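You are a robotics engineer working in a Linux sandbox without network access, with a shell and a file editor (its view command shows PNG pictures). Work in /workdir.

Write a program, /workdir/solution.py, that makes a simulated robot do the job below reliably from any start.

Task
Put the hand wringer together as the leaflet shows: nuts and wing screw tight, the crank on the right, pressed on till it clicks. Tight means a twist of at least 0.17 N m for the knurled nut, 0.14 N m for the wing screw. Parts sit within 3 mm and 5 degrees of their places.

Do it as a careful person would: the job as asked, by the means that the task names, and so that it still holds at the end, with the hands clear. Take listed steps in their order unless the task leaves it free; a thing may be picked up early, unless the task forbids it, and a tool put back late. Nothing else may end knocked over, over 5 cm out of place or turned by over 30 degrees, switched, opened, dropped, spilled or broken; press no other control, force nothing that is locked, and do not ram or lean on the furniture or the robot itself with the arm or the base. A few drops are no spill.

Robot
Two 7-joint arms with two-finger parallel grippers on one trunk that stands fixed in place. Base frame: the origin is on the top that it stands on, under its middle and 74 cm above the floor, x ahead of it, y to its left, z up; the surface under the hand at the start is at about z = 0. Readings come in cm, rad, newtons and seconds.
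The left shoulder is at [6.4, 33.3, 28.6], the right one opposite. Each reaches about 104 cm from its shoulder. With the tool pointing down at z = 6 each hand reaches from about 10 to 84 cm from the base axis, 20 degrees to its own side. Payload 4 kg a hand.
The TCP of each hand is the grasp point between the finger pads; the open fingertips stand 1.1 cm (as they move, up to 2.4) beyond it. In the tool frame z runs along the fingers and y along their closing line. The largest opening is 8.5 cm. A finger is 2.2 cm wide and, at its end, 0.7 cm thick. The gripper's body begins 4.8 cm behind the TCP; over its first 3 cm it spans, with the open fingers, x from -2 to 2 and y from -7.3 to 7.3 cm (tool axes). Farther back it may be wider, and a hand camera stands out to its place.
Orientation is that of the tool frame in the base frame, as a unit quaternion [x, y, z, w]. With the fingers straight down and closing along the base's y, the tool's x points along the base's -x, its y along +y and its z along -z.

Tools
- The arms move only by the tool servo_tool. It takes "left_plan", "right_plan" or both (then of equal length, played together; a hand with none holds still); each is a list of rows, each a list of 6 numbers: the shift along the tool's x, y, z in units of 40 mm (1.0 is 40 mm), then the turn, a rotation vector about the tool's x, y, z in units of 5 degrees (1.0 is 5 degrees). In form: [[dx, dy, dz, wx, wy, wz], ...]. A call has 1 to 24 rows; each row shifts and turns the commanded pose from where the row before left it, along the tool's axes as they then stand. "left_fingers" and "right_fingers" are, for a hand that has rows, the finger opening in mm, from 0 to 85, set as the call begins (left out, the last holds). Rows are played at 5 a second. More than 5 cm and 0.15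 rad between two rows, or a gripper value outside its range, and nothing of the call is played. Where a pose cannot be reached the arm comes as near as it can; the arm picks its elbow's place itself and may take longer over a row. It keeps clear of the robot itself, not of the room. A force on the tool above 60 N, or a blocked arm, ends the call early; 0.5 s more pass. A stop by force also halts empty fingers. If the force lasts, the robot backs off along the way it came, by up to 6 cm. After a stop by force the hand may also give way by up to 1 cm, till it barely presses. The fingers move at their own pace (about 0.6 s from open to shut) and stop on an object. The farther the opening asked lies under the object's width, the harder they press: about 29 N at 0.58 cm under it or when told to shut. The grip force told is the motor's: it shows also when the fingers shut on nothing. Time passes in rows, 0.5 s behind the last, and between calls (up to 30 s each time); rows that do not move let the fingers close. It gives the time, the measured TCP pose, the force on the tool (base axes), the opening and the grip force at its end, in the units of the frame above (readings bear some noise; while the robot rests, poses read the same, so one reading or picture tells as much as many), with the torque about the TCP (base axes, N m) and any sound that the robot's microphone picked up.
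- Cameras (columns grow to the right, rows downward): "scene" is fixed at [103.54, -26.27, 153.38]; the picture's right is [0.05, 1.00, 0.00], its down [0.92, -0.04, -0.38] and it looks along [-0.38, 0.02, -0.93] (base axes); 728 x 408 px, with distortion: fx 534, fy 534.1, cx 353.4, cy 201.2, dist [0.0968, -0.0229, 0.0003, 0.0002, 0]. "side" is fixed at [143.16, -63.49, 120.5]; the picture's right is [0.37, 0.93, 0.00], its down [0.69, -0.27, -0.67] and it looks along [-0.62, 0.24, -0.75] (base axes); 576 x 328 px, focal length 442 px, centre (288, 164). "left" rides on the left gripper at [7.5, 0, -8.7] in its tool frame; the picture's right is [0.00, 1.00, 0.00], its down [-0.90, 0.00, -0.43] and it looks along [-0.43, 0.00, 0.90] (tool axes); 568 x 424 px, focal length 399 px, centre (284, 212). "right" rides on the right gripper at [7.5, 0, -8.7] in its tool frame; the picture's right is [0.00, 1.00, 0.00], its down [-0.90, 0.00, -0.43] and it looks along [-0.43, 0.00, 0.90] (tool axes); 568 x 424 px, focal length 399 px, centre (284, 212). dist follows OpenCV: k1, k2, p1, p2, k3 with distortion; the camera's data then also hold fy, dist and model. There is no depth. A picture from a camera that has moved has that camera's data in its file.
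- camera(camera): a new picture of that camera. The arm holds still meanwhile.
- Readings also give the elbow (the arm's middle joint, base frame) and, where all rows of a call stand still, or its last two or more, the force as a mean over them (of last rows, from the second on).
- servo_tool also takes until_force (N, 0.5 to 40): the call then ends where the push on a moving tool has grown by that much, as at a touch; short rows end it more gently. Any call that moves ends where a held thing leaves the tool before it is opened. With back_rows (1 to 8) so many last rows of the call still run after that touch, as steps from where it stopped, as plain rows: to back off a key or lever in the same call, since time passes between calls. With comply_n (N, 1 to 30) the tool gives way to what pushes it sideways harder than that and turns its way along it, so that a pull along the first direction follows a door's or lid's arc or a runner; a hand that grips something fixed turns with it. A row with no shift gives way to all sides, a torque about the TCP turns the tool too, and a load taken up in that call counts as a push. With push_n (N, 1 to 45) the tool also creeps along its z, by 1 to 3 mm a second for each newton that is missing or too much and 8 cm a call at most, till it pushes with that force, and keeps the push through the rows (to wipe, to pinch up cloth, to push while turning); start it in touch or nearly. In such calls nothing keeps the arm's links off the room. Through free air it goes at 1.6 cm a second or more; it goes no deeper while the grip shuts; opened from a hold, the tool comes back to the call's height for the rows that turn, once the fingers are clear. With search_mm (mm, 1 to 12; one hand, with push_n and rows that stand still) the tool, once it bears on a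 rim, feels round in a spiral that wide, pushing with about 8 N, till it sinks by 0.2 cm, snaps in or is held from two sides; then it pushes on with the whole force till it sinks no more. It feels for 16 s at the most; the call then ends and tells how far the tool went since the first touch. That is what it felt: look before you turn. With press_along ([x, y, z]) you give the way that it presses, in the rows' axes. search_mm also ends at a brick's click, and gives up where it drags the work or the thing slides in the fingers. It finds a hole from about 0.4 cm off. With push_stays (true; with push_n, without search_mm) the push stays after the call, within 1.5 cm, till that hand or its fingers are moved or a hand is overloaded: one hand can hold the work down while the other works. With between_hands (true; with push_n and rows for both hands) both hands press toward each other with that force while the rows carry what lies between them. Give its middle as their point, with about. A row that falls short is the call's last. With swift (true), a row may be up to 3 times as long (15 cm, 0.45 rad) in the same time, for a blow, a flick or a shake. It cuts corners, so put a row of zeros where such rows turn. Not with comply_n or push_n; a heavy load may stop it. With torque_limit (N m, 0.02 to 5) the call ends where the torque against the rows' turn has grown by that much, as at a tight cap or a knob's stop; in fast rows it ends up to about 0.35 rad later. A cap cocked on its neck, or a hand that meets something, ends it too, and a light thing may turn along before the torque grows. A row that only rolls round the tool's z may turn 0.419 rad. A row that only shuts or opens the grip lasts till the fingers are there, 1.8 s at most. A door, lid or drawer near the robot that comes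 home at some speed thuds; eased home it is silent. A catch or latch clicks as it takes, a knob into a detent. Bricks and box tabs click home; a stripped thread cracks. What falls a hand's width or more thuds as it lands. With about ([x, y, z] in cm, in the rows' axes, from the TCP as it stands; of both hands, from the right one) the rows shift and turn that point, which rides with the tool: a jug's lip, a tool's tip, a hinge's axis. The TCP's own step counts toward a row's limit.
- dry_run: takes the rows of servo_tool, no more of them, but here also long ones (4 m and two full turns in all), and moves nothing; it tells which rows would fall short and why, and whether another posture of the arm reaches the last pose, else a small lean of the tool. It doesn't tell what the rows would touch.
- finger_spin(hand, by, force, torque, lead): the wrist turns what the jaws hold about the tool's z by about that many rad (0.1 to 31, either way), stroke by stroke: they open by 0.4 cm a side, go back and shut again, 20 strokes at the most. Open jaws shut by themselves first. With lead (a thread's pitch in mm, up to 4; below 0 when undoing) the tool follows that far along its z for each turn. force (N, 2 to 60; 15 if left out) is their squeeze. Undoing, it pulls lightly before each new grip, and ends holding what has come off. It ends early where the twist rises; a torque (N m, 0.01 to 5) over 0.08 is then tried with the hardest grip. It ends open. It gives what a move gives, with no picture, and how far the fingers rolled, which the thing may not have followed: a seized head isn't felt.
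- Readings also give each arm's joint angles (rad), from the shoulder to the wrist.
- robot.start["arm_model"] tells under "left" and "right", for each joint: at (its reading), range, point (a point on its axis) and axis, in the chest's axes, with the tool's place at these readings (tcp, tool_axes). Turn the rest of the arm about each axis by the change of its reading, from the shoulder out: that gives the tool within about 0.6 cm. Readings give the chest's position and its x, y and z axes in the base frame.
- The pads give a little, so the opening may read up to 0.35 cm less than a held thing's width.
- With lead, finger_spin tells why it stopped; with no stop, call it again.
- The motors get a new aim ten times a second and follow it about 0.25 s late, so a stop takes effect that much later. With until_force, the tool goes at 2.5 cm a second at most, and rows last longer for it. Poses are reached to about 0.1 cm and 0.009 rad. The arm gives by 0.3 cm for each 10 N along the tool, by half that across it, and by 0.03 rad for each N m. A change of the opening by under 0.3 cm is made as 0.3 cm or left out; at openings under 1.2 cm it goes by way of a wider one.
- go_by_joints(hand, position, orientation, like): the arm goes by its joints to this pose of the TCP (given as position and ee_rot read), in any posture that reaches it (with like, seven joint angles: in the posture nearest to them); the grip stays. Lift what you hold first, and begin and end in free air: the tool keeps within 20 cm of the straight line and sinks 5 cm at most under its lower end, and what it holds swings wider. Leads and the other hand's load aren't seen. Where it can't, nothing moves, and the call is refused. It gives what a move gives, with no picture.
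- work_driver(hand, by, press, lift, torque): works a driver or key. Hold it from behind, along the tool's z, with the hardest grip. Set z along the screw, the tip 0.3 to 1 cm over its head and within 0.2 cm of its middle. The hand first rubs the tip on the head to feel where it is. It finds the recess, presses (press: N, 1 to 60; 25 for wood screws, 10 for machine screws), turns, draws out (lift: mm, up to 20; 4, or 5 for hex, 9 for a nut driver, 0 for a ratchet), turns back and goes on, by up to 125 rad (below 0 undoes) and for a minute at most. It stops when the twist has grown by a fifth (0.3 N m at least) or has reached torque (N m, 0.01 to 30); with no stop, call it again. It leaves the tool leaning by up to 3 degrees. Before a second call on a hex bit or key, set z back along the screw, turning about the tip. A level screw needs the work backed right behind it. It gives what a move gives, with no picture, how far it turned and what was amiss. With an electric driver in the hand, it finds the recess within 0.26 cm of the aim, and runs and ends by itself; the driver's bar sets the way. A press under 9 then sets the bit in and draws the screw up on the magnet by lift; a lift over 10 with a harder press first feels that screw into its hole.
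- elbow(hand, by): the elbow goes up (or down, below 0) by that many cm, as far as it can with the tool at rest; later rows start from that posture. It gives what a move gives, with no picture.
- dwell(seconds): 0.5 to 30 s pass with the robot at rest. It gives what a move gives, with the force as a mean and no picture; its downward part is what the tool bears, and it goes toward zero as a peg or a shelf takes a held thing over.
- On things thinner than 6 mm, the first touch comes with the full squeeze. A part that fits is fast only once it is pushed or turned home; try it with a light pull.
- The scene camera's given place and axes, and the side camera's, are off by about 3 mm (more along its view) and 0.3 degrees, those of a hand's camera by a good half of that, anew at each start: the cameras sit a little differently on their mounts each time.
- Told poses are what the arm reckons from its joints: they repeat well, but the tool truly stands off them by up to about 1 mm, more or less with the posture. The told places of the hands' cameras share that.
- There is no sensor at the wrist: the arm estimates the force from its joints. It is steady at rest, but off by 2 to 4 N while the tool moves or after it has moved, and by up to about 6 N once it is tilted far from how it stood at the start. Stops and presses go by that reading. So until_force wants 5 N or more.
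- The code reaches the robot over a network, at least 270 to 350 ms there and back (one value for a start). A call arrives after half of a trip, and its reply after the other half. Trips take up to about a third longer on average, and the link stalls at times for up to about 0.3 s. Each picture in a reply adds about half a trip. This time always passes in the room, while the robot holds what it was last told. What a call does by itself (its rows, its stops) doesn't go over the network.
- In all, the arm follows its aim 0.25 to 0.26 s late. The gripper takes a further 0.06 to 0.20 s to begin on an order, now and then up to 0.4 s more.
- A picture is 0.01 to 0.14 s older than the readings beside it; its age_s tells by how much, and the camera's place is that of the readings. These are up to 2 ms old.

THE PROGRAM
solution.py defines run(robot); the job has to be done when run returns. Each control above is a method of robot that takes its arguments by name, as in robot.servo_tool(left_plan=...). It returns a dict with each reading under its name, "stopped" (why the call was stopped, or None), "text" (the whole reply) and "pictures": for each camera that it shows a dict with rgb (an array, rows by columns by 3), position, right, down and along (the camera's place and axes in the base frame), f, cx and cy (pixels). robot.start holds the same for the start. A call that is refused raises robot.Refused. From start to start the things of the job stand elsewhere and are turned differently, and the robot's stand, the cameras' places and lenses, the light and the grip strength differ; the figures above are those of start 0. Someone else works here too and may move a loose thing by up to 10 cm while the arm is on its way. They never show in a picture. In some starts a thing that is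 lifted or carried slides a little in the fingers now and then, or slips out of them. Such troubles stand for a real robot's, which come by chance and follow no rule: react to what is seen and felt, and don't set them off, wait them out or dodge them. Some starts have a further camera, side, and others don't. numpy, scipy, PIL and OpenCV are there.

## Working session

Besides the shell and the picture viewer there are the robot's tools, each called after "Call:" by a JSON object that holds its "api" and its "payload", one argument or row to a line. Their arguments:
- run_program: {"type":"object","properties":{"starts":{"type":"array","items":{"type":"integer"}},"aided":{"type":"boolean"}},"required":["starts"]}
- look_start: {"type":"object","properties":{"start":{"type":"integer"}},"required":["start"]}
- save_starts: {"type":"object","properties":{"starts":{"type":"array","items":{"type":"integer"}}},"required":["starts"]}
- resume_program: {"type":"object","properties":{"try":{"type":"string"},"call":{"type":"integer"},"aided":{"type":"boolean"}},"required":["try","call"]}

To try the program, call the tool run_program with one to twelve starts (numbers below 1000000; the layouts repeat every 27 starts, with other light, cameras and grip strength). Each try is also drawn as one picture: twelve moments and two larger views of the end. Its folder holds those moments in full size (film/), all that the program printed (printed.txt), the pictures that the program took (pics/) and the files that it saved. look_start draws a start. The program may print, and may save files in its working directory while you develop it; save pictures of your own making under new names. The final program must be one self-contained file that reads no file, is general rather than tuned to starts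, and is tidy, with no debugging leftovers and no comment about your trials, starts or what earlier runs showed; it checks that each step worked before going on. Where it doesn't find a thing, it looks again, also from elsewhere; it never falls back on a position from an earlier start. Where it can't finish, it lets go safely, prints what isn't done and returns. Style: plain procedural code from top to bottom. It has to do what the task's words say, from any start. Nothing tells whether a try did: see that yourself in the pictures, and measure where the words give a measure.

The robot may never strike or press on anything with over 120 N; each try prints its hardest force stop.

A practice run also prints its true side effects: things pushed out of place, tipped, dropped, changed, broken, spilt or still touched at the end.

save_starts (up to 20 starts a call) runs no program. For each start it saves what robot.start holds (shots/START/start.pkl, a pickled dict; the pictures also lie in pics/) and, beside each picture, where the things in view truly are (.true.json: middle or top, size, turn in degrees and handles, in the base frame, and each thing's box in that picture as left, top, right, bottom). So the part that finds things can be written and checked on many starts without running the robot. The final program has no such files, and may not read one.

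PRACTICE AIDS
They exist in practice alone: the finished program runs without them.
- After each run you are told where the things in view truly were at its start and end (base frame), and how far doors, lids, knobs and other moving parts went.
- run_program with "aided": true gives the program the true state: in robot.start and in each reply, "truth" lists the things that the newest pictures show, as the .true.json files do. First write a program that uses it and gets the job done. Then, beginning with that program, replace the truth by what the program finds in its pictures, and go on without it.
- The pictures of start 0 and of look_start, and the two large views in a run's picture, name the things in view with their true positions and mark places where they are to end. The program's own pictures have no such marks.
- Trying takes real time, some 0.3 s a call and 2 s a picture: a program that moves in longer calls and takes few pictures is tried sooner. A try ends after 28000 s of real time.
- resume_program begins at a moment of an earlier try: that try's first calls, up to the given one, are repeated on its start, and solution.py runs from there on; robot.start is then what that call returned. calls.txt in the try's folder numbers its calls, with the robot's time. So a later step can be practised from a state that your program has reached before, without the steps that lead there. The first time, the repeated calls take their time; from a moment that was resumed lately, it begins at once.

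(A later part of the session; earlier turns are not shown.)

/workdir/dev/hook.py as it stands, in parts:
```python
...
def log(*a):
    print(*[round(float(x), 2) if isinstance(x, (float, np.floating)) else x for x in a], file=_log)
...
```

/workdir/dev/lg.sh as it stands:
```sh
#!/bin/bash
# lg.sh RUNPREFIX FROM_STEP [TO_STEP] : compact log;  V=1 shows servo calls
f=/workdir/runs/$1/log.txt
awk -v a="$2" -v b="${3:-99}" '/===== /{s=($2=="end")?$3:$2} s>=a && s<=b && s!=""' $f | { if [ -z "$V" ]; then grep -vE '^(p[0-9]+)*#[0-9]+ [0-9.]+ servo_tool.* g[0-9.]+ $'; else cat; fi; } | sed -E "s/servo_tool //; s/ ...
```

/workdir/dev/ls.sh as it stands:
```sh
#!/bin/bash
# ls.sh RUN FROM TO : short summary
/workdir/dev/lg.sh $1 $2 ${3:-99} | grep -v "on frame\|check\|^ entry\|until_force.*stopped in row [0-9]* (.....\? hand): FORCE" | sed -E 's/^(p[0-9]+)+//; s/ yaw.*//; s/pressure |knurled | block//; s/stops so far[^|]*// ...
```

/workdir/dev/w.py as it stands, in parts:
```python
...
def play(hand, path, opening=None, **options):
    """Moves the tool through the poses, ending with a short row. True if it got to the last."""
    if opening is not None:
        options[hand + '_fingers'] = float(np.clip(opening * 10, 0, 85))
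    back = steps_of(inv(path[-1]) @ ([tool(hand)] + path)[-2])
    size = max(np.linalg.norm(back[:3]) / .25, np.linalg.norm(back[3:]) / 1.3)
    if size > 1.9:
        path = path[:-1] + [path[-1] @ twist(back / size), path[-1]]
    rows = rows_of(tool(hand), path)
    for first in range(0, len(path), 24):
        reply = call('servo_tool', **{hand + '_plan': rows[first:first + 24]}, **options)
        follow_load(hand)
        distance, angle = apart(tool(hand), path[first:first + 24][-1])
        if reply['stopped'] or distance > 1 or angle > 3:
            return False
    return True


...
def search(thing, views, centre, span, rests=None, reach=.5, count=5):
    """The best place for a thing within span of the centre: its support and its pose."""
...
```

View /workdir/v/a.png

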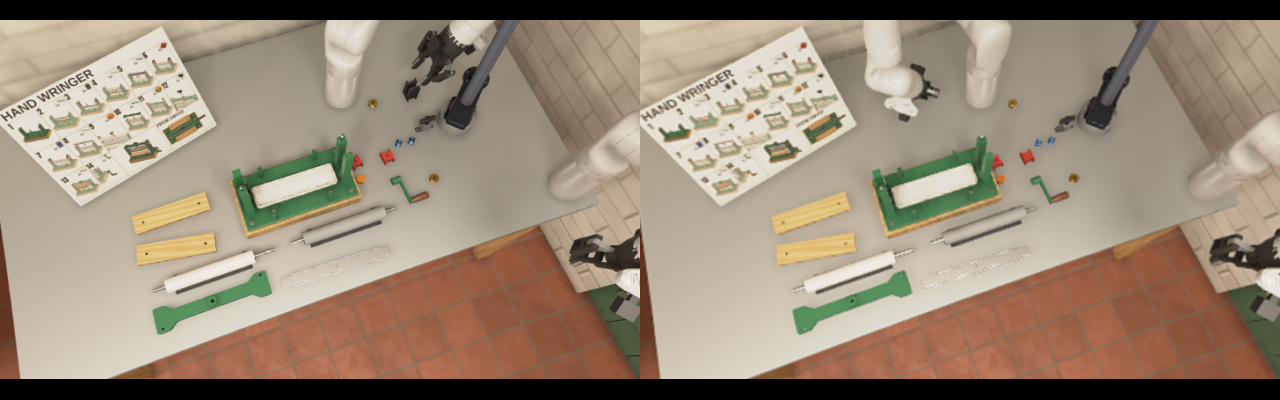

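```bash
cd /workdir; K=170 dev/ls.sh 029_start29 9 9 | grep -v elbow | head -120
```

```text
===== 9 bar call 557 clock 1135.2 cpu 140 wall 1427
plan bar right 0.0 [3.22 -25.06 2.49] [179.94 -0.03 -179.5 ]
INJECT bar [-0. -8.2 24.7]
#573 1165.3 {right: 3, right_fingers: 37.5} [-0.02 -8.24 26.43] [179.87 -0.18 -179.92] F[0.3, 0.1, -0.1] w3.76 g0.1 heard: thud
MISHAP the bar has slipped out of the fingers
 guesses bar 15 [(0.76, [2.6, -20.6, 0.7]), (0.56, [-3.0, -8.4, 7.7]), (0.51, [-2.5, -8.5, 6.3]), (0.4, [3.2, -13.2, 16.0]), (0.49, [0.1, -11.9, 21.8]), (0.51, [-2.5, -13
 inspect bar 3 askew 0.78 1.0 [2.68 -20.55 0.12] [-5.97 -1.62 22.03] level 0.69 [2.83 -20.43 -0.03] [0.06 -0.01 21.93]
plan bar right 0.0 [2.83 -20.43 2.49] [179.94 0.01 -158.07]
 stop 0.0 short 0.03 [-0.06 0.01 0.03] err 0.2 0.07 TRUE bar [-0.22 -0.01 22.19] off [-0.12 0.02 0.11] tilt 2
 sits bar 0.84 0.81 short 0.76 [-0.07 -0.02 17.88] [-0.17 -0.15 0.03]
 sits bar 0.82 0.95 short 0.79 [-0.08 -0.04 17.87] [-0.28 -0.18 0.05]
 sits bar 0.83 0.95 short 0.74 [-0.09 -0.02 17.92] [-0.15 -0.18 0.05]
MISHAP the bar does not sit in its place
 guesses bar 15 [(0.55, [-2.4, -1.5, 15.0])]
 inspect bar 3 askew 0.55 0.92 [-2.09 -2.97 15.33] [-85.52 -52.35 -3.41] level 0.0 False
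none bar
 inspect bar 3 askew 0.51 0.8 [-0.78 -3.31 15.41] [-82.53 -75.72 -13.15] level 0.0 False
none bar
MISHAP the bar cannot be taken up
 guesses bar 15 [(0.09, [4.3, 4.9, 9.1]), (0.55, [0.8, -3.2, 15.1]), (0.61, [-3.2, -7.3, 17.4]), (0.77, [-2.0, -2.9, 16.3])]
 inspect bar 3 askew 0.62 0.8 [-1.78 -3.41 14.81] [44.67 -83.78 -140.53] level 0.0 False
none bar
MISHAP the bar cannot be taken up
 guesses bar 15 [(0.18, [-5.4, -10.0, 10.2]), (0.45, [-1.7, -3.5, 16.7]), (0.67, [1.0, 3.0, 16.9]), (0.6, [-0.7, -1.4, 16.2])]
 inspect bar 3 askew 0.44 0.81 [1.33 0.73 17.66] [-73.12 -70.73 -9.29] level 0.0 False
 inspect bar 3 askew 0.33 0.78 [-0.33 -1.8 15.29] [-98.45 -54.67 6.95] level 0.0 False
 inspect bar 3 askew 0.6 0.67 [-1.78 -1.25 15.63] [138.67 -81.07 -42.29] level 0.0 False
 guesses bar 28 [(0.13, [6.1, -29.2, 0.7]), (0.27, [-5.9, 5.1, 13.1]), (0.45, [-0.6, 7.8, 10.1]), (0.38, [-3.5, -2.7, 11.7]), (0.52, [-1.8, -0.8, 18.5])]
 inspect bar 3 askew 0.28 0.67 [-1.41 -0.38 16.42] [113.97 -50.33 -19.14] level 0.0 False
 inspect bar 3 askew 0.27 0.98 [-1.57 8.41 9.08] [-17.4 -33.78 -170.31] level 0.0 False
 inspect bar 3 askew 0.46 0.81 [-2.39 -3.6 13.06] [80.09 -56.77 -171.44] level 0.0 False
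none bar
 inspect bar 3 askew 0.44 0.82 [-1.82 -4.02 13.75] [59.78 -55.41 -155.09] level 0.0 False
 guesses bar 15 [(0.3, [-2.4, -8.6, 9.6]), (0.36, [2.8, -7.4, 15.7]), (0.52, [-0.7, -7.4, 12.6])]
 inspect bar 3 askew 0.29 0.98 [0.37 -6.6 12.4 ] [-68.09 -32. 167.49] level 0.0 False
 inspect bar 3 askew 0.43 0.98 [3.68 -8.55 16.18] [-93.51 -50.67 -177.41] level 0.0 False
 inspect bar 3 askew 0.29 1.0 [-3.39 -8.52 8.8 ] [-93.79 -26.08 -178.34] level 0.0 False
 guesses bar 28 [(0.05, [-1.1, -29.7, 0.7]), (0.35, [2.0, -8.7, 11.8]), (0.31, [-5.2, -7.8, 15.1]), (0.32, [-4.2, -7.8, 15.2])]
 inspect bar 3 askew 0.37 0.99 [2.04 -9.63 10.58] [-101.45 -35. -173.64] level 0.18 [1.17 -9.42 -0.02] [0.06 0.03 1.56]
 inspect bar 3 askew 0.33 0.99 [-4.19 -5.61 17.85] [-75.22 -50.34 168.16] level 0.07 [-4.49 -9.46 -0.02] [0.06 0.02 0.01]
 inspect bar 3 askew 0.49 0.76 [-1.68 -3.47 14.07] [62.91 -66.93 -154.91] level 0.0 False
none bar
 inspect bar 3 askew 0.44 0.83 [-3.93 -4.14 14.36] [55.48 -60.84 -150.06] level 0.0 False
 guesses bar 15 [(0.27, [-4.0, -7.0, 9.6]), (0.39, [-1.2, -9.2, 11.1]), (0.6, [-1.5, -6.6, 14.3]), (0.47, [-3.1, -1.5, 15.4])]
 inspect bar 3 askew 0.26 0.94 [-2.81 -8.04 14.05] [-103.23 -71.55 11.94] level 0.0 False
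 inspect bar 3 askew 0.35 0.73 [-2.37 -2.22 15.07] [118.54 -62.83 -26.84] level 0.0 False
 inspect bar 3 askew 0.3 1.0 [-2.54 -10.01 10.89] [-105.23 -39.54 -170.26] level 0.25 [0.43 -9.68 -0.02] [0.06 0.03 0.08]
 guesses bar 28 [(0.13, [3.1, -9.7, 0.7]), (0.2, [1.7, -8.8, 5.6]), (0.37, [-7.2, -8.2, 14.2]), (0.52, [-5.2, -2.8, 14.0]), (0.43, [-5.3, -1.4, 15.9])]
 inspect bar 3 askew 0.48 0.83 [-4.21 -2.7 15.07] [97.67 -55.34 177.8 ] level 0.0 False
none bar
 inspect bar 3 askew 0.27 0.85 [-2.81 -5.57 15.42] [58.83 -61.05 -151.61] level 0.0 False
 guesses bar 15 [(0.28, [-12.4, -9.0, 7.3]), (0.39, [-0.0, -6.9, 14.3]), (0.47, [-9.0, -7.0, 14.6]), (0.38, [-2.2, -2.2, 16.5])]
 inspect bar 3 askew 0.24 0.98 [-8.01 -5.65 14.04] [-80.85 -47.24 158.75] level 0.0 False
 inspect bar 3 askew 0.43 0.99 [1.36 -9.42 14.77] [83.17 -72.26 -173.78] level 0.09 [2.35 -9.41 -0.02] [0.06 0.03 -1.38]
 inspect bar 3 askew 0.43 0.54 [-2.1 -0.32 14.94] [121.06 -65.19 -35.39] level 0.0 False
 guesses bar 28 [(0.24, [1.3, -9.8, 0.7]), (0.24, [-10.8, -11.4, 7.5]), (0.26, [-6.0, -3.4, 10.3]), (0.43, [-5.5, -5.6, 13.5]), (0.3, [-5.8, -0.9, 15.2])]
 inspect bar 3 askew 0.33 0.83 [-3.6 -4.18 14.97] [-124.09 -60.41 -145.06] level 0.0 False
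 inspect bar 3 askew 0.45 0.96 [-2.71 -3.03 17.8 ] [90.1 -50.14 179.96] level 0.0 False
none bar
 guesses bar 15 [(0.38, [-0.4, -8.0, 12.5]), (0.42, [1.5, -2.6, 10.2]), (0.64, [1.7, -2.3, 14.0]), (0.54, [4.0, -1.8, 12.8])]
 inspect bar 3 askew 0.42 0.78 [2.35 -2.54 12.28] [-112.19 -49.48 -163.01] level 0.0 False
 inspect bar 3 askew 0.4 0.79 [3.07 -2.79 13.69] [-121.03 -62.4 -152.6 ] level 0.0 False
 inspect bar 3 askew 0.58 0.85 [1.26 -2.02 11.66] [-94.57 -41.31 -176.12] level 0.0 False
 guesses bar 28 [(0.43, [-1.3, -8.3, 6.4]), (0.63, [3.3, -7.2, 13.1]), (0.43, [-3.4, 2.4, 14.0]), (0.46, [-4.3, -1.5, 20.1])]
 inspect bar 3 askew 0.29 0.97 [3.33 -9.11 12.54] [-84.33 -44.69 -172.32] level 0.26 [1.32 -9.72 -0.02] [0.06 0.03 -0.17]
 inspect bar 3 askew 0.32 0.72 [-3.71 1.22 19.94] [104.24 -60.87 167.27] level 0.0 False
 inspect bar 3 askew 0.34 1.0 [-1.8 -8.79 6.28] [-105.25 -19.42 -178.29] level 0.17 [-1.89 -9.65 -0.02] [0.06 0.03 2.26]
 inspect bar 3 askew 0.51 0.67 [-2.27 -2.38 17.22] [63.35 -52.29 -164.73] level 0.0 False
 guesses bar 80 [(0.43, [3.9, 51.3, 0.8]), (0.43, [-1.3, -8.3, 6.4]), (0.63, [3.3, -7.2, 13.1]), (0.43, [-3.4, 2.4, 14.0]), (0.46, [-4.3, -1.5, 20.1])]
 guesses bar 30 [(0.43, [-1.3, -8.3, 6.4]), (0.63, [3.3, -7.2, 13.1]), (0.43, [-3.4, 2.4, 14.0]), (0.46, [-4.3, -1.5, 20.1])]
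 inspect bar 3 askew 0.28 1.0 [4.36 -6.9 15.89] [-85.27 -44.29 175.44] level 0.0 False
 inspect bar 3 askew 0.3 0.93 [-4.76 -0.94 21.81] [117.44 -58.88 161.68] level 0.0 False
 inspect bar 3 askew 0.32 1.0 [-1.52 -9.16 5.52] [-104.18 -6.97 -178.6 ] level 0.29 [-3.83 -9.75 -0.02] [0.06 0.02 -0.09]
 inspect bar 3 askew 0.49 0.68 [-1.9 -2.56 17.87] [62.41 -55.73 -162.14] level 0.0 False
CRASH File "solution.py", line 1467, in pick
 ~~~~~~~~~~~^^^^^^^^^^^^^^^^^^^^^^
 find_again(one, [view])
 ~~~~~~~~~~^^^^^^^^^^^^^
 File "solution.py", line 1223, in find_again
 raise Stuck(fthe {thing.name} is nowhere to be seen)
<run_path>.Stuck: the bar is nowhere to be seen
```

```bash
cd /workdir; cat > dev/t_tmp.py <<'EOF'
import glob,re
import numpy as np, collections
rows=collections.defaultdict(list)
for f in sorted(glob.glob('/workdir/runs/02[4-9]_*/log.txt')):
    L=open(f).read().split('\n')
    for i,l in enumerate(L):
        m=re.search(r'sits (.*?) ([\d.]+) ([\d.]+) short ([\d.]+)',l)
        if m:
            name,s,v,sh=m.group(1),*map(float,m.groups()[1:])
            tr=[]
            for k in L[i+1:i+3]:
                t=re.search(r'TRUE (.*?) \[(.*?)\] off \[(.*?)\] tilt (\S+)',k)
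                if t and t.group(1)==name: tr.append((np.array(t.group(3).split(),float),t.group(4)))
                else: break
            rows[name].append((s,v,sh,f.split('/')[3],tr))
for name,r in rows.items():
    a=np.array([x[:3] for x in r]); ok=(a[:,1]>.4)&(a[:,0]>np.maximum(.42,a[:,2]+.1))
    print(name,len(r),'score min/med',a[ok,0].min(),np.median(a[ok,0]),'margin min/med',(a[ok,0]-a[ok,2]).min().round(2),np.median(a[ok,0]-a[ok,2]).round(2))
    for x,o in zip(r,ok):
        if not o: print('    FAIL',x[:4],[(t[0].tolist(),t[1]) for t in x[4]])
EOF
python3 dev/t_tmp.py
```

```text
crank 11 score min/med 0.49 0.65 margin min/med 0.15 0.23
    FAIL (0.29, 0.75, 0.31, '024_start4') []
    FAIL (0.33, 0.97, 0.2, '024_start4') []
    FAIL (0.18, 0.86, 0.1, '026_start15') []
    FAIL (0.19, 0.95, 0.08, '026_start15') []
    FAIL (0.3, 0.98, 0.11, '026_start15') []
    FAIL (0.13, 0.84, 0.1, '026_start17') []
    FAIL (0.18, 0.95, 0.14, '026_start17') []
    FAIL (0.35, 0.98, 0.14, '026_start17') []
drip pan 14 score min/med 0.64 0.795 margin min/med 0.33 0.42
bearing block 30 score min/med 0.51 0.7 margin min/med 0.11 0.3
    FAIL (0.6, 0.68, 0.59, '029_start27') [([0.08, -0.15, -0.0], '0'), ([-0.08, -0.01, -0.03], '0')]
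    FAIL (0.45, 0.67, 0.44, '029_start33') [([-0.07, 0.03, -0.03], '0'), ([-0.11, -0.06, 0.02], '0')]
    FAIL (0.59, 0.72, 0.58, '029_start33') [([-0.07, 0.03, -0.03], '0'), ([-0.11, -0.06, 0.02], '0')]
long roller 13 score min/med 0.85 0.9 margin min/med 0.19 0.24
short roller 14 score min/med 0.89 0.92 margin min/med 0.12 0.18
    FAIL (0.9, 0.78, 0.81, '026_start15') [([-0.01, 0.12, -0.06], '90')]
pressure block 25 score min/med 0.69 0.78 margin min/med 0.29 0.4
spring 23 score min/med 0.63 0.77 margin min/med 0.19 0.39
    FAIL (0.56, 0.62, 0.46, '029_start34') [([0.01, -0.05, 0.04], '3'), ([-0.01, -0.09, -0.02], '1')]
pressure bar 15 score min/med 0.8 0.85 margin min/med 0.11 0.17
    FAIL (0.84, 0.81, 0.76, '029_start29') [([-0.29, 0.06, -0.02], '1')]
    FAIL (0.82, 0.95, 0.79, '029_start29') [([-0.29, 0.06, -0.02], '1')]
    FAIL (0.83, 0.95, 0.74, '029_start29') [([-0.29, 0.06, -0.02], '1')]
    FAIL (0.53, 0.89, 0.5, '029_start34') [([-1.56, 0.05, 1.58], '6')]
    FAIL (0.6, 0.96, 0.55, '029_start34') [([-1.56, 0.05, 1.58], '6')]
    FAIL (0.5, 0.96, 0.52, '029_start34') [([-1.56, 0.05, 1.58], '6')]
thrust pad 8 score min/med 0.77 0.84 margin min/med 0.45 0.56
top bar 7 score min/med 0.77 0.83 margin min/med 0.42 0.47
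knurled nut 28 score min/med 0.79 0.89 margin min/med 0.36 0.58
wing screw 15 score min/med 0.44 0.63 margin min/med 0.25 0.49
    FAIL (0.38, 0.74, 0.22, '026_start17') []
feed board 14 score min/med 0.95 0.96 margin min/med 0.41 0.51
```

```bash
cd /workdir; cat > dev/t_tmp.py <<'EOF'
import glob,re
import numpy as np, collections
rows=collections.defaultdict(list)
for f in sorted(glob.glob('/workdir/runs/029_*/log.txt')):
    L=open(f).read().split('\n')
    for i,l in enumerate(L):
        m=re.search(r'p(\d+)  inspect (.*?) (\d) askew ([\d.]+) ([\d.]+) (.*) level ([\d.]+)',l)
        if m:
            name,n,s,v,lv=m.group(2),m.group(3),float(m.group(4)),float(m.group(5)),float(m.group(7))
            tr=[]
            for k in L[i+1:i+3]:
                t=re.search(r'TRUE (.*?) \[(.*?)\] off \[(.*?)\] tilt (\S+)',k)
                if t and t.group(1)==name: tr.append((np.linalg.norm(np.array(t.group(3).split(),float)).round(1),t.group(4)))
                else: break
            if tr: rows[name].append(f"{f.split('/')[3][-2:]}@{m.group(1)} {s}/{lv}->{max(tr)[0]}")
for name,r in rows.items(): print(name,'; '.join(r))
EOF
python3 dev/t_tmp.py
```

```text
bearing block 27@163 0.87/0.57->0.1; 29@94 0.78/0.8->0.1; 29@174 0.9/0.9->0.2; 29@263 0.88/0.92->0.2; 30@94 0.91/0.89->0.1; 31@124 0.8/0.78->0.1; 33@97 0.89/0.88->0.2; 33@182 0.89/0.88->0.2
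pressure block 27@333 0.87/0.84->0.1; 28@208 0.96/0.4->0.1; 28@276 0.96/0.96->0.2; 30@367 0.91/0.91->0.2; 30@414 0.88/0.84->0.1; 30@446 0.87/0.87->0.1; 30@492 0.9/0.89->0.1; 30@504 0.9/0.91->0.1; 30@516 0.9/0.89->0.1; 30@528 0.89/0.88->0.1; 30@541 0.92/0.92->0.1; 30@554 0.9/0.9->0.1; 30@566 0.91/0.91->0.1; 30@578 0.9/0.9->0.1; 30@590 0.91/0.9->0.1; 30@603 0.85/0.82->0.1; 30@615 0.9/0.89->0.1; 31@342 0.86/0.85->0.1; 34@48 0.85/0.85->0.1; 34@249 0.81/0.68->0.2
spring 27@389 0.88/0.89->0.2; 27@471 0.94/0.94->0.1; 28@453 0.89/0.87->0.1; 28@500 0.88/0.83->0.1; 29@528 0.91/0.91->0.2; 31@474 0.89/0.84->0.1; 31@530 0.88/0.84->0.1; 34@380 0.87/0.82->0.1; 34@460 0.87/0.87->0.1; 34@551 0.87/0.87->0.1
top bar 27@614 0.87/0.0->0.2; 27@646 0.91/0.91->0.1; 28@855 0.95/0.94->0.1; 28@874 0.95/0.94->0.2; 31@698 0.92/0.94->0.1; 34@890 0.53/0.27->0.8
pressure bar 28@554 0.92/0.4->0.2; 28@575 0.91/0.0->0.1; 28@594 0.84/0.0->0.4; 28@612 0.76/0.0->0.5; 28@630 0.91/0.0->0.2; 28@649 0.91/0.0->0.1; 28@662 0.82/0.0->0.2; 28@681 0.94/0.35->0.2; 28@710 0.87/0.85->0.2; 29@585 0.78/0.69->0.3; 29@637 0.55/0.0->4.3; 29@666 0.51/0.0->4.1; 29@684 0.62/0.0->4.9; 29@774 0.46/0.0->6.6; 29@871 0.49/0.0->5.3; 29@948 0.48/0.0->5.8; 29@1034 0.45/0.0->3.5; 31@619 0.96/0.94->0.1; 34@662 0.5/0.0->3.4; 34@680 0.47/0.0->2.8; 34@703 0.8/0.0->0.6; 34@732 0.59/0.0->0.9
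thrust pad 28@767 0.89/0.51->0.1; 28@802 0.85/0.85->0.1
knurled nut 28@992 0.85/0.84->0.1
feed board 28@1238 0.98/0.99->0.2; 31@895 1.0/0.99->0.2; 31@917 0.9/0.0->0.3
drip pan 31@62 0.86/0.8->0.2; 32@66 0.81/0.0->0.1; 32@84 0.76/0.0->0.5; 34@75 0.66/0.62->0.2
short roller 31@260 0.9/0.0->0.1; 31@289 0.86/0.86->0.1
```

```bash
cd /workdir; K=170 dev/ls.sh 029_start34 7 12 | grep -v elbow | head -120
```

```text
===== 7 spring call 350 clock 727.6 cpu 111 wall 981
relay spring left 0.0 [35.37 10.71 3.44] [179.99 0.03 148.9 ]
INJECT spring [35.4 10.6 3.7]
MISHAP the spring has slipped out of the fingers
 guesses spring 15 [(0.71, [35.3, 10.6, 1.1]), (0.75, [35.3, 10.6, 1.3]), (0.27, [65.0, 10.2, 1.8])]
 inspect spring 3 askew 0.87 1.0 [35.37 10.63 0.06] [4.19 2.14 -57.49] level 0.82 [35.26 10.59 0.01] [0.04 0.03 -133.38]
relay spring left 0.0 [35.26 10.59 3.44] [179.97 0.04 136.62]
 put down [38. -6. -0.] [0. 0. -120.] 0.31
plan spring right 0.0 [38. -6. 3.42] [-180. 0. -75.]
 in hand 2 0.71 0.88 [0.17 -0.23 -6.5 ]
MISHAP the spring does not go in
 put down [38. -6. -0.] [0. 0. 0.] 0.61
 guesses spring 15 [(0.92, [38.2, -5.8, 1.1]), (0.87, [38.3, -5.8, 1.5])]
 inspect spring 3 askew 0.87 1.0 [38.21 -5.9 0.19] [1.39 0.33 148.81] level 0.87 [38.22 -5.88 0.03] [0.03 0.02 -132.35]
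plan spring right 0.0 [38.21 -5.88 3.45] [-179.97 -0.01 -72.35]
 stop 0.0 short -0.12 [0.02 0.02 -0.12] err 0.29 0.15 0.15 0.13 0.08 0.05 TRUE spring [-13.01 -0.13 18.79] off [0.04 -0.09 -0.01] tilt 0
 sits spring 0.63 0.75 short 0.34 [-13. -0.04 15.6 ] [-0.06 0.01 -150. ]
===== 8 spring call 486 clock 989.6 cpu 133 wall 1265
relay spring right 1.0 [43.48 -0.19 3.4 ] [-179.97 11.98 -74.13]
 put down [41. -3. -0.] [0. 0. -120.] 0.33
plan spring right 0.0 [41. -3. 3.42] [180. -0. -60.]
 in hand 2 0.62 0.81 [0.14 -0.24 -4.47]
MISHAP the spring does not go in
 put down [41. -3. -0.] [0. 0. 0.] 0.53
 guesses spring 15 [(0.78, [40.9, -3.0, 1.1])]
 inspect spring 3 askew 0.87 1.0 [41.04 -2.92 0.17] [1.02 0.25 -172.37] level 0.87 [41.03 -2.89 0.03] [0.04 0.02 -136.83]
plan spring right 0.0 [41.03 -2.89 3.45] [-179.97 -0.03 -61.83]
 stop 0.0 short -0.04 [0.03 -0.03 -0.04] err 0.22 0.11 0.16 0.04 TRUE spring [12.94 0.16 18.6 ] off [-0.03 0.04 -0.1 ] tilt 0
 sits spring 0.56 0.62 short 0.46 [12.99 -0.16 15.51] [-0.2 0.09 -165. ]
===== 9 bar call 578 clock 1167.1 cpu 147 wall 1526
plan bar right 0.0 [5.49 -22.33 2.54] [-179.99 0.04 -179.88]
 in hand 1 0.59 0.84 [-1.44 3.03 -2.37]
 stop 0.0 short -0.1 [-0. -0.02 -0.1 ] err 0.12 0.05 TRUE bar [-1.56 0.05 25.29] off [-1.57 0.06 3.07] tilt 2
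 sits bar 0.53 0.89 short 0.5 [0. -0.12 17.8 ] [0.02 0.19 0.36]
 sits bar 0.6 0.96 short 0.55 [0. -0.12 17.8 ] [-0.01 0.18 0.34]
 sits bar 0.5 0.96 short 0.52 [0.01 -0.12 17.82] [-0.01 -0.06 0.39]
MISHAP the bar does not sit in its place
 guesses bar 15 [(0.71, [-5.7, -1.0, 18.1])]
 inspect bar 3 askew 0.63 0.74 [-6.57 -2.22 17.15] [-90.65 -62.12 -5.75] level 0.0 False
 guesses bar 28 [(0.29, [4.2, -9.8, 0.8]), (0.46, [-1.5, -5.0, 12.6]), (0.63, [-3.2, -1.0, 15.9])]
 inspect bar 3 askew 0.5 0.95 [-3.87 -2.02 17.72] [-66.15 4.08 1.27] level 0.0 False
none bar
 inspect bar 3 askew 0.47 0.98 [-1.63 -2.48 18.54] [20.96 -6.33 -6.09] level 0.0 False
relay bar right 0.0 [-1.98 -3.35 20.88] [-159.04 -6.33 -6.09]
MISHAP the fingers met something over the bar
relay bar right 0.0 [-1.97 -3.39 20.88] [159.04 6.33 174.11]
 guesses bar 15 [(0.37, [-0.9, -2.5, 8.9]), (0.71, [-0.9, 0.2, 19.1]), (0.62, [-0.8, 0.3, 18.2]), (0.78, [-1.4, -0.1, 20.3])]
 inspect bar 3 askew 0.8 0.98 [-1.39 -0.1 19.85] [0.14 5.76 0.58] level 0.0 False
MISHAP something has been moved near the bar
relay bar right 0.0 [-1.13 -0.1 22.37] [179.86 -5.76 -179.42]
MISHAP the fingers did not close on the bar
 guesses bar 15 [(0.74, [3.2, -3.6, 11.8]), (0.57, [1.1, 1.2, 18.4])]
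 inspect bar 3 askew 0.45 0.94 [3.22 -2.34 11.58] [96.17 -20.86 -4.9 ] level 0.0 False
 inspect bar 3 askew 0.59 0.95 [-1.53 0.5 18.55] [17.58 17.33 3.74] level 0.0 False
relay bar left 0.0 [-0.77 -0.21 20.85] [162.42 -17.33 -176.26]
 put down [41. -3. -0.] [0. 0. -45.] 0.16
plan bar right 0.0 [41. -3. 2.52] [180. 0. -45.]
 stop 0.0 short 0.03 [0.02 -0.01 0.03] err 0.15 0.08 TRUE bar [-0. 0.05 22.09] off [0.06 0.04 -0.07] tilt 0
 sits bar 0.82 0.84 short 0.67 [-0. -0.04 17.75] [0.07 0.37 -0.2 ]
===== 10 thrust pad call 783 clock 1566.3 cpu 203 wall 2060
plan thrust pad right 1.0 [19.58 -3.28 2.64] [-180. 11.98 -31.46]
 stop 0.15 short -0.03 [-0.04 0.02 -0.03] err 0.04 0.05 TRUE thrust pad [-0.07 -0.02 20.49] off [0. 0.03 -0.18] tilt 1
 sits thrust pad 0.77 1.0 short 0.26 [-0.13 -0.06 18.76] [-0.12 -0.36 134.8 ]
===== 11 top bar call 810 clock 1619.5 cpu 205 wall 2150
plan top bar right 0.0 [-29.06 -20.66 2.56] [-179.99 0.03 -177.62]
INJECT top bar [-0. -7.5 24.8]
#828 1658.8 {right: 3, right_fingers: 37.0} [0.06 -7.56 26.41] [-179.87 0.34 179.65] F[1.7, -1.7, 3.6] w3.67 g0.1 heard: thud
MISHAP the top bar has slipped out of the fingers
 guesses top bar 15 [(0.47, [-0.7, -21.8, 1.0]), (0.17, [-0.9, -1.2, 5.6]), (0.63, [-2.7, -6.4, 7.0]), (0.6, [0.8, -5.7, 15.3]), (0.57, [0.8, -4.4, 16.9]), (0.55, [0.2, -
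 inspect top bar 3 askew 0.42 0.64 [-0.17 -7.02 5.51] [-76.81 -3.72 -1.16] level 0.0 False
 inspect top bar 3 askew 0.39 0.88 [1.11 -6.84 13.4 ] [-97.92 47.21 -5.29] level 0.0 False
 inspect top bar 3 askew 0.31 0.91 [0.53 -5.46 17.29] [116.18 58.66 22.37] level 0.0 False
 guesses top bar 28 [(0.43, [-1.3, -21.0, 1.0]), (0.21, [-0.8, -3.0, 4.9]), (0.25, [-0.4, -4.5, 5.0]), (0.22, [0.6, -4.4, 6.3]), (0.22, [0.7, -5.5, 7.3]), (0.23, [0.2, -3
 inspect top bar 3 askew 0.53 1.0 [-1.07 -21.06 0.83] [10.93 0.92 -14.04] level 0.27 [-1.13 -21.22 -0. ] [0. -0.04 -14.59]
relay top bar right 0.0 [-1.15 -21.54 3.36] [-169.07 0.92 -14.04]
 put down [41. -3. -0.] [0. 0. -45.] 1.29
MISHAP the top bar has come down on something
 guesses top bar 15 [(0.74, [40.3, -2.3, 1.0]), (0.58, [40.7, -3.0, 2.6])]
 inspect top bar 3 askew 0.73 1.0 [40.73 -2.93 0.95] [2.99 -0.19 -44.73] level 0.49 [41.14 -2.78 0.02] [0.02 -0.03 -44.49]
 inspect top bar 3 askew 0.79 1.0 [40.75 -2.94 1. ] [2.77 -0.18 -44.74] level 0.46 [41.13 -2.75 0.03] [0.02 -0.02 -44.42]
 guesses top bar 28 [(0.52, [40.5, -2.6, 1.0]), (0.66, [40.7, -3.0, 1.8])]
 guesses top bar 80 [(0.38, [40.2, -2.3, 1.0]), (0.66, [40.7, -3.0, 1.8])]
 guesses top bar 30 [(0.35, [40.8, -3.0, 1.0]), (0.66, [40.7, -3.0, 1.8])]
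 inspect top bar 3 askew 0.73 1.0 [40.7 -2.92 1. ] [2.69 -0.15 -44.72] level 0.43 [41.6 -3.21 0.03] [0.02 -0.03 -44.61]
CRASH File "solution.py", line 1915, in attempt
 regroup()
 ~~~~~~~^^
 File "solution.py", line 1907, in regroup
 find_again(thing, [])
 ~~~~~~~~~~^^^^^^^^^^^
 File "solution.py", line 1223, in find_again
 raise Stuck(fthe {thing.name} is nowhere to be seen)
<run_path>.Stuck: the top bar is nowhere to be seen
```

```bash
cd /workdir; cat > dev/t_tmp.py <<'EOF'
import glob,re
import numpy as np, collections
for f in sorted(glob.glob('/workdir/runs/02[69]_*/log.txt')):
    L=open(f).read().split('\n')
    for i,l in enumerate(L):
        m=re.search(r'in hand (\d) ([\d.]+) ([\d.]+) (.*)',l)
        if m and m.group(2)!=m.group(3):
            b=next((k for k in L[i::-1] if 'TRUE' in k),''); a=next((k for k in L[i:i+12] if 'TRUE' in k),'')
            g=lambda k:(lambda t:(t.group(1)[-9:],np.array(t.group(3).split(),float).tolist(),t.group(4)) if t else None)(re.search(r'TRUE (.*?) \[(.*?)\] off \[(.*?)\] tilt (\S+)',k))
            p=re.search(r'p(\d+)',b)
            print(f.split('/')[3][1:3],f.split('/')[3][-2:],p and p.group(1),*m.groups(),'before',g(b),'after',(g(a) or [0])[1:])
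EOF
python3 dev/t_tmp.py; grep -n "in hand" runs/02[69]_*/log.txt | wc -l;  V=1 C=170 dev/lg.sh 029_start34 9 9 | head -42 | tail -30
```

```text
26 15 414 1 0.62 0.84 [-0.14  0.41  0.33] before ('top bar', [-0.02, 0.0, -0.09], '0') after ([-0.09, -0.0, 0.39], '0')
26 15 420 2 0.56 0.85 [ 0.16 -0.28 -0.83] before ('top bar', [-0.09, -0.0, 0.39], '0') after ([-0.01, 0.03, 0.09], '1')
26 15 635 2 0.61 0.81 [-0.07  0.07  1.1 ] before ('eed board', [-0.02, 0.05, 0.09], '20') after []
26 16 60 1 0.42 0.62 [ 0.47 -0.04  1.78] before ('drip pan', [-0.13, 0.01, 0.01], '0') after ([0.38, 0.09, -0.12], '2')
26 19 78 1 0.56 0.77 [-0.    0.13  0.3 ] before ('drip pan', [0.09, 0.0, 0.01], '0') after ([0.07, 0.03, 0.18], '1')
29 27 862 2 0.58 0.76 [ 0.07 -0.05 -0.97] before ('eed board', [-0.02, -0.07, -0.03], '20') after ([0.09, 0.0, -0.01], '21')
29 30 380 1 0.62 0.92 [-0.03 -0.03  4.66] before ('ure block', [-0.01, -0.03, -0.07], '4') after []
29 31 150 2 0.67 0.92 [ 0.11  0.25 -2.66] before ('ing block', [0.1, 0.09, -0.32], '2') after ([0.01, -0.1, -0.39], '1')
29 31 154 2 0.69 0.86 [0.13 0.38 0.46] before ('ing block', [0.01, -0.1, -0.39], '1') after ([0.06, -0.09, 0.0], '0')
29 31 186 2 0.53 0.75 [0.14 0.4  0.  ] before ('ing block', [-0.06, -0.14, -0.4], '0') after ([-0.06, -0.01, -0.05], '0')
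29 33 50 1 0.49 0.7 [-0.   -0.06  2.42] before ('drip pan', [-0.15, -0.06, 0.05], '0') after ([-0.12, -0.13, 0.08], '2')
29 34 419 2 0.71 0.88 [ 0.17 -0.23 -6.5 ] before ('spring', [0.02, -0.09, 0.01], '0') after ([0.05, 0.01, -0.25], '6')
29 34 521 2 0.62 0.81 [ 0.14 -0.24 -4.47] before ('spring', [-0.01, -0.04, 0.04], '0') after ([-0.03, 0.01, -0.24], '4')
29 34 595 1 0.59 0.84 [-1.44  3.03 -2.37] before ('ssure bar', [-0.24, 0.11, -0.11], '0') after ([-1.5, 0.06, 3.11], '3')
545
#590 1192.7 {right: 9, until_force: 20} [5.3 -22.36 6.5 ] [-179.89 0.08 -179.99] F[1.9, -0.7, -0.2] w3.4 g44.0 
#591 1194.5 elbow {hand: right, by: 30} [5.38 -22.42 6.59] [-179.89 0.08 -179.99] F[0.3, -0.6, -0.8] w3.4 g44.1 right hand out of reach, approached as far as the arm can:
#593 1196.9 {right: 6} [0.03 -12.97 8.07] [179.66 0.27 -179.99] F[-0.2, -1.6, -0.8] w3.4 g44.1 
#594 1199.3 {right: 8} [0.19 -12.93 26.4 ] [179.92 0.25 -179.84] F[0.5, -0.4, -1.0] w3.4 g44.6 
p595 TRUE pressure bar [-0.11 -12.82 24.5 ] off [-0.24 0.11 -0.11] tilt 0 yaw 135.0
 in hand 1 0.59 0.84 [-1.44 3.03 -2.37]
#596 1205.7 {right: 24, until_force: 9} [-0.95 -2.62 28.78] [179.96 -2.22 179.65] F[2.5, -0.2, -0.2] w3.4 g44.2 
#597 1207.7 {right: 6, until_force: 9} [-1.2 -0.02 29.36] [179.93 -2.73 179.65] F[1.5, 0.4, 0.0] w3.4 g44.1 
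#599 1212.2 {left: 16, left_fingers: 85.0} [12.98 -17.4 44. ] [138.99 -20.73 -157.1 ] F[-0.3, -1.5, -3.1] w8.53 g0.1 
#600 1213.6 elbow {hand: left, by: 30} [12.98 -17.38 43.99] [139.07 -20.68 -157.01] F[-1.3, -1.9, -2.0] w8.53 g0.1 left hand out of reach, approached as far as the arm ca
 entry 3.6 hover 6.1 [right, left]
p601 TRUE pressure bar [-1.56 0.05 27.59] off [-1.5 0.06 3.11] tilt 3 yaw 135.0
 on frame right [0.78 0.33] [0.02 -0.05 0.08 -0.08 -0.03 -0.07]
p602 TRUE pressure bar [-1.56 0.05 27.59] off [-1.5 0.06 3.11] tilt 3 yaw 135.0
 on frame left [0.79 0.6 ] [-0.13 -0. -0.02 0.01 0.04 0.09]
 in hand 2 0.45 0.45 [-0.02 -0.02 0.05]
 error [0.06 0. 0.2 -0.15 -0.46 0.29] 0.12
#603 1217.8 {right: 6, until_force: 7} [-1.18 0.02 27.08] [-179.6 -2.4 180. ] F[1.3, -2.6, 2.1] w3.4 g44.2 
p604 TRUE pressure bar [-1.56 0.05 25.29] off [-1.57 0.06 3.07] tilt 2 yaw 135.0
 on frame right [0.78 0.31] [0.01 -0.04 0.07 -0.09 -0.01 -0.07]
p605 TRUE pressure bar [-1.56 0.05 25.29] off [-1.57 0.06 3.07] tilt 2 yaw 135.0
 on frame left [0.77 0.57] [-0.13 -0. -0.02 0.02 0.04 0.09]
 in hand 2 0.48 0.48 [-0.01 -0.02 0.05]
 error [0. -0.01 -0.06 0.31 -0.17 -0.08] 0.05
#606 1223.9 {right: 13, until_force: 7} [-1.2 -0.05 23.31] [-179.94 -2.17 -179.99] F[0.9, -0.4, 1.3] w3.4 g44.3 
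 stop 0.0 short -0.1 [-0. -0.02 -0.1 ]
#607 1225.5 {right: 3, right_fingers: 41.5} [-1.21 -0.05 23.3 ] [-179.93 -2.17 179.65] F[0.5, -1.0, 3.7] w4.12 g0.0 
#608 1227.5 {right: 6} [-1.2 -0.04 28.3 ] [-179.89 -2.28 179.64] F[0.7, -2.4, 2.8] w4.12 g0.0 
p609 on frame right [0.81 0.38] [0.01 -0.03 0.07 -0.09 -0.02 -0.03]
p610 on frame left [0.76 0.55] [-0.12 0. -0.01 0.02 0.03 0.1 ]
```

```bash
cd /workdir; for r in 28 31; do f=runs/029_start$r/log.txt; for n in $(grep -n "spring does not go in" $f | cut -d: -f1); do echo "--- $r $n"; sed -n "$((n-32)),${n}p" $f | grep -v "elbow\|on frame" | sed -E "s/servo_tool //; s/'//g; s/_plan//; s/; the commanded pose now.*//; s/the force on the tool changed by as much as was asked/FORCE/; s/ +/ /g; s/\[ /[/g" | cut -c1-190; done; done
```

```text
--- 28 607
p453 inspect spring 3 askew 0.89 1.0 [23.95 2.64 -0.11] [-0.51 2.39 -54.77] level 0.87 [23.95 2.61 -0. ] [-0.09 0.13 -123.88]
 TRUE spring [-12.96 0.04 16.71] off [0.03 0.02 0.06] tilt 1 yaw 114.0
 TRUE spring [24.02 2.59 1.12] off [0.06 -0.02 0.02] tilt 0 yaw 91.0
plan spring left 0.0 [23.95 2.6 3.42] [179.87 -0.09 146.12]
#454 922.2 {left: 2, left_fingers: 52.0} [25.21 0.03 11.85] [165.31 13.65 -136.84] F[0.2, -1.0, 0.4] w5.25 g0.0 
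#456 927.4 {left: 20, left_fingers: 52.0} [23.91 2.59 9.34] [179.74 0.25 146.33] F[0.7, -1.0, 3.9] w5.25 g0.2 
p457 check spring 0.92 1.0 [0.03 0.04 0. -0. -0. 0.21]
#458 929.4 {left: 3, left_fingers: 30.999999999999996} [24. 2.56 6.01] [179.71 -0.08 146.33] F[0.9, -0.2, 2.5] w3.14 g0.1 
#459 931.4 {left: 6, until_force: 7} [23.98 2.53 3.4 ] [179.71 -0.08 146.33] F[0.8, -1.3, 2.2] w3.14 g0.1 
#460 933.2 {left: 3, left_fingers: 10.0} [23.98 2.51 3.4 ] [179.78 -0.16 146.33] F[0.8, -1.4, 2.2] w1.72 g34.3 
#461 935.8 {left: 9, until_force: 20} [23.99 2.56 7.5 ] [179.78 -0.16 146.33] F[2.4, -0.9, 0.2] w1.72 g34.1 
#463 938.9 {left: 9} [23.05 -0.01 8.9 ] [179.99 0.1 89.86] F[0.2, -1.5, -1.2] w1.72 g34.5 
#465 942.5 {left: 7} [22.99 -0. 24.47] [-179.86 0.16 89.86] F[0.7, -1.8, 0.2] w1.72 g33.7 
#466 947.8 {left: 23, until_force: 9} [13.08 0.02 24.35] [179.86 -0.22 89.82] F[-0.5, 0.1, -0.4] w1.72 g33.6 
#468 950.1 {right: 5, right_fingers: 85.0} [-6.42 15.95 38.71] [-173.53 11.07 -179.94] F[-4.2, 0.0, 1.6] w8.51 g0.1 
#469 951.9 {right: 5, right_fingers: 85.0} [-4.88 9.26 35.31] [-174.32 24.96 175.24] F[0.4, -1.2, 3.0] w8.51 g0.0 
#470 954.1 {right: 7, right_fingers: 85.0} [0.2 0.11 30.33] [165.33 42.98 158.89] F[-0.9, -0.9, 4.0] w8.51 g0.1 
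 entry 2.0 hover 5.5 [left, right]
p471 TRUE spring [13.13 -0.02 22.11] off [0.04 -0.08 0.06] tilt 0 yaw 35.0
p472 TRUE spring [13.13 -0.02 22.11] off [0.04 -0.08 0.06] tilt 0 yaw 35.0
 in hand 2 0.87 0.87 [0.07 -0.01 0.01]
 error [0.06 0.04 0.11 0.02 -0.16 0.14] 0.08
#473 957.7 {left: 8, until_force: 7} [13. -0.12 21.02] [179.85 -0.22 90.33] F[1.9, -0.4, -0.4] w1.72 g34.1 
p474 TRUE spring [13.06 -0.08 18.81] off [0.06 -0.06 0.08] tilt 0 yaw 36.0
p475 TRUE spring [13.06 -0.08 18.81] off [0.06 -0.06 0.08] tilt 0 yaw 36.0
 in hand 2 0.93 0.93 [0.05 -0.08 0.01]
 error [-0.06 -0.04 -0.1 0.04 -0.18 -0.39] 0.08
MISHAP the spring does not go in
--- 31 566
#428 955.9 {left: 3, left_fingers: 29.0} [41.06 -3.08 3.38] [-179.76 0.11 149.92] F[0.1, 0.4, -1.6] w2.94 g0.1 
#429 958.0 {left: 6} [41.05 -3.03 9.4 ] [-179.76 0.11 149.92] F[-0.5, 0.0, 0.2] w2.94 g0.1 
plan spring right 0.0 [41. -3. 3.42] [180. 0. -60.]
#431 962.7 {left: 14} [41.53 -44.99 37.87] [179.88 0.05 -140.19] F[-1.1, 0.4, -0.9] w2.94 g0.0 
#432 964.4 {right: 2, right_fingers: 52.0} [-6.34 22.47 41.92] [179.96 -0.2 -174.91] F[-1.3, 2.3, 0.6] w5.24 g0.1 
#434 966.8 {right: 5, right_fingers: 52.0} [-3.05 9.39 35.43] [179.76 0.02 -149.28] F[-2.0, 0.2, 3.0] w5.24 g0.0 
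#435 971.0 {right: 17, right_fingers: 52.0} [40.93 -3.18 9.45] [179.85 0.06 -60.24] F[-0.7, 1.7, 0.2] w5.24 g0.1 
p436 check spring 0.96 1.0 [0.03 -0.03 -0. -0. -0. -0.03]
#437 973.2 {right: 3, right_fingers: 30.999999999999996} [41.01 -3.03 5.96] [179.94 -0.01 -60.24] F[-1.3, 2.6, 1.4] w3.13 g0.1 
#438 975.3 {right: 6, until_force: 7} [40.88 -2.98 3.42] [179.94 -0.01 -59.73] F[-2.6, 0.6, 1.0] w3.13 g0.0 
#439 977.8 {right: 3, right_fingers: 10.0} [40.89 -3.01 3.45] [179.96 -0.17 -59.73] F[-2.8, 0.6, 1.1] w1.77 g44.4 
#440 980.4 {right: 9, until_force: 20} [40.97 -2.94 7.38] [179.96 -0.17 -59.83] F[-0.2, 0.7, 0.5] w1.77 g44.8 
#442 987.4 {right: 24} [-1.46 -19.09 7.76] [-179.65 0.03 -82.72] F[-1.0, 1.3, 2.7] w1.77 g44.9 
#443 991.8 {right: 17} [-22.96 0.24 8.87] [179.86 -0.25 -90.37] F[-1.2, 0.7, 0.9] w1.77 g44.6 
#444 994.0 {right: 7} [-23.09 -0.04 24.52] [-179.65 0.04 -89.85] F[1.2, 0.4, 0.9] w1.77 g45.3 
#445 999.5 {right: 23, until_force: 9} [-12.93 -0.06 24.47] [179.61 -0.27 -90.26] F[-1.5, 0.2, 3.7] w1.77 g44.9 
#447 1005.5 {left: 21, left_fingers: 85.0} [-0.37 0.02 30.34] [-165.47 -42.88 159.27] F[2.3, 2.3, 0.8] w8.53 g0.0 
 entry 2.0 hover 5.5 [right, left]
p449 TRUE spring [-13. -0.16 22.09] off [-0.05 -0.07 -0.03] tilt 0 yaw 130.0
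p450 TRUE spring [-13. -0.16 22.09] off [-0.05 -0.07 -0.03] tilt 0 yaw 130.0
 in hand 2 0.96 0.96 [-0.02 -0.02 -0.01]
 error [-0.07 -0.04 0.09 0.01 0.23 0.43] 0.09
#451 1011.4 {right: 8, until_force: 7} [-12.85 0.02 21.02] [179.65 -0.16 -89.75] F[-1.7, 1.5, 1.7] w1.77 g45.3 
p452 TRUE spring [-12.86 -0.16 18.59] off [0. -0.17 -0.1 ] tilt 0 yaw 131.0
p453 TRUE spring [-12.86 -0.16 18.69] off [0.01 -0.17 0. ] tilt 0 yaw 131.0
 in hand 2 0.76 0.76 [0.13 0.06 -0. ]
 error [0.03 -0.09 0.07 0.17 0.15 -0.2 ] 0.11
MISHAP the spring does not go in
--- 31 616
#478 1065.1 {right: 5, right_fingers: 52.0} [-5.16 10.54 33.2 ] [-179.99 -0.06 -152.17] F[-1.9, 0.4, 1.3] w5.21 g0.1 
#479 1068.4 {right: 12, right_fingers: 52.0} [22.25 -12.48 9.3 ] [179.8 -0.1 -89.85] F[-1.8, 1.3, 2.4] w5.21 g0.1 
p481 check crank 0.9 0.75 [0.08 -0.03 -0. -0.01 0. 0.01]
 check spring 0.94 1.0 [-0.05 0.07 -0. -0. -0. 0.02]
 check thrust pad 0.92 1.0 [-0.04 -0.04 0. -0.01 0. -0.02]
#482 1072.4 {right: 3, right_fingers: 30.999999999999996} [22.38 -12.37 5.89] [179.8 -0.1 -89.85] F[-2.1, 1.9, 3.2] w3.13 g0.1 
#483 1074.5 {right: 6, until_force: 7} [22.5 -12.35 3.38] [179.93 0.22 -89.39] F[-0.5, 2.9, 2.0] w3.13 g0.0 
#484 1076.3 {right: 3, right_fingers: 10.0} [22.51 -12.34 3.36] [179.93 0.22 -89.49] F[-0.7, 2.8, 2.0] w1.77 g28.0 
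#485 1079.1 {right: 9, until_force: 20} [22.41 -12.45 7.43] [179.93 0.22 -89.49] F[-0.8, 1.8, 0.6] w1.77 g28.8 
#487 1085.7 {right: 24} [-28.03 -4.77 7.99] [-179.68 -0.05 -95.52] F[-2.3, 1.6, 2.2] w1.77 g28.5 
#488 1087.4 {right: 4} [-23.08 0.15 8.7 ] [-179.79 -0.02 -90.37] F[-0.6, -0.5, 1.1] w1.77 g29.1 
#489 1089.7 {right: 7} [-22.92 0.08 24.38] [179.95 -0.04 -89.85] F[-2.1, 0.9, 0.1] w1.77 g28.9 
#490 1095.2 {right: 23, until_force: 9} [-13.02 0.16 24.37] [179.98 0.33 -89.75] F[-1.4, 0.9, 1.2] w1.77 g28.7 
#492 1101.7 {left: 24, left_fingers: 85.0} [10.77 -26.59 33.24] [-153.41 8.46 95.87] F[0.7, 1.3, 0.6] w8.53 g0.1 
#493 1105.8 {left: 16, left_fingers: 85.0} [-0.27 -0.17 30.39] [-165.43 43.36 21.16] F[0.3, 1.0, 0.4] w8.53 g0.0 
 entry 2.0 hover 5.5 [right, left]
p495 TRUE spring [-13. 0.13 22.09] off [0.03 0.02 0.01] tilt 0 yaw 135.0
p496 TRUE spring [-13. 0.13 22.09] off [0.03 0.02 0.01] tilt 0 yaw 135.0
 in hand 2 0.8 0.8 [0.02 -0.04 -0. ]
 error [0.02 0.17 0.1 0.02 -0.29 -0.09] 0.18
#497 1110.8 {right: 3} [-12.95 0.02 24.5 ] [179.95 -0.04 -89.85] F[-1.3, -0.4, 0.7] w1.77 g28.5 
#498 1113.5 {right: 8, until_force: 7} [-12.84 0.03 20.94] [179.42 0.18 -90.37] F[-1.2, -0.7, 2.8] w1.77 g28.9 
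p499 TRUE spring [-12.86 -0.02 18.69] off [-0. 0.02 -0. ] tilt 0 yaw 134.0
p500 TRUE spring [-12.86 -0.02 18.69] off [-0. 0.02 -0. ] tilt 0 yaw 134.0
 in hand 2 0.71 0.71 [0.06 0.04 -0. ]
 error [-0.03 -0.08 0.02 0.32 0.25 0.39] 0.1
MISHAP the spring does not go in
```

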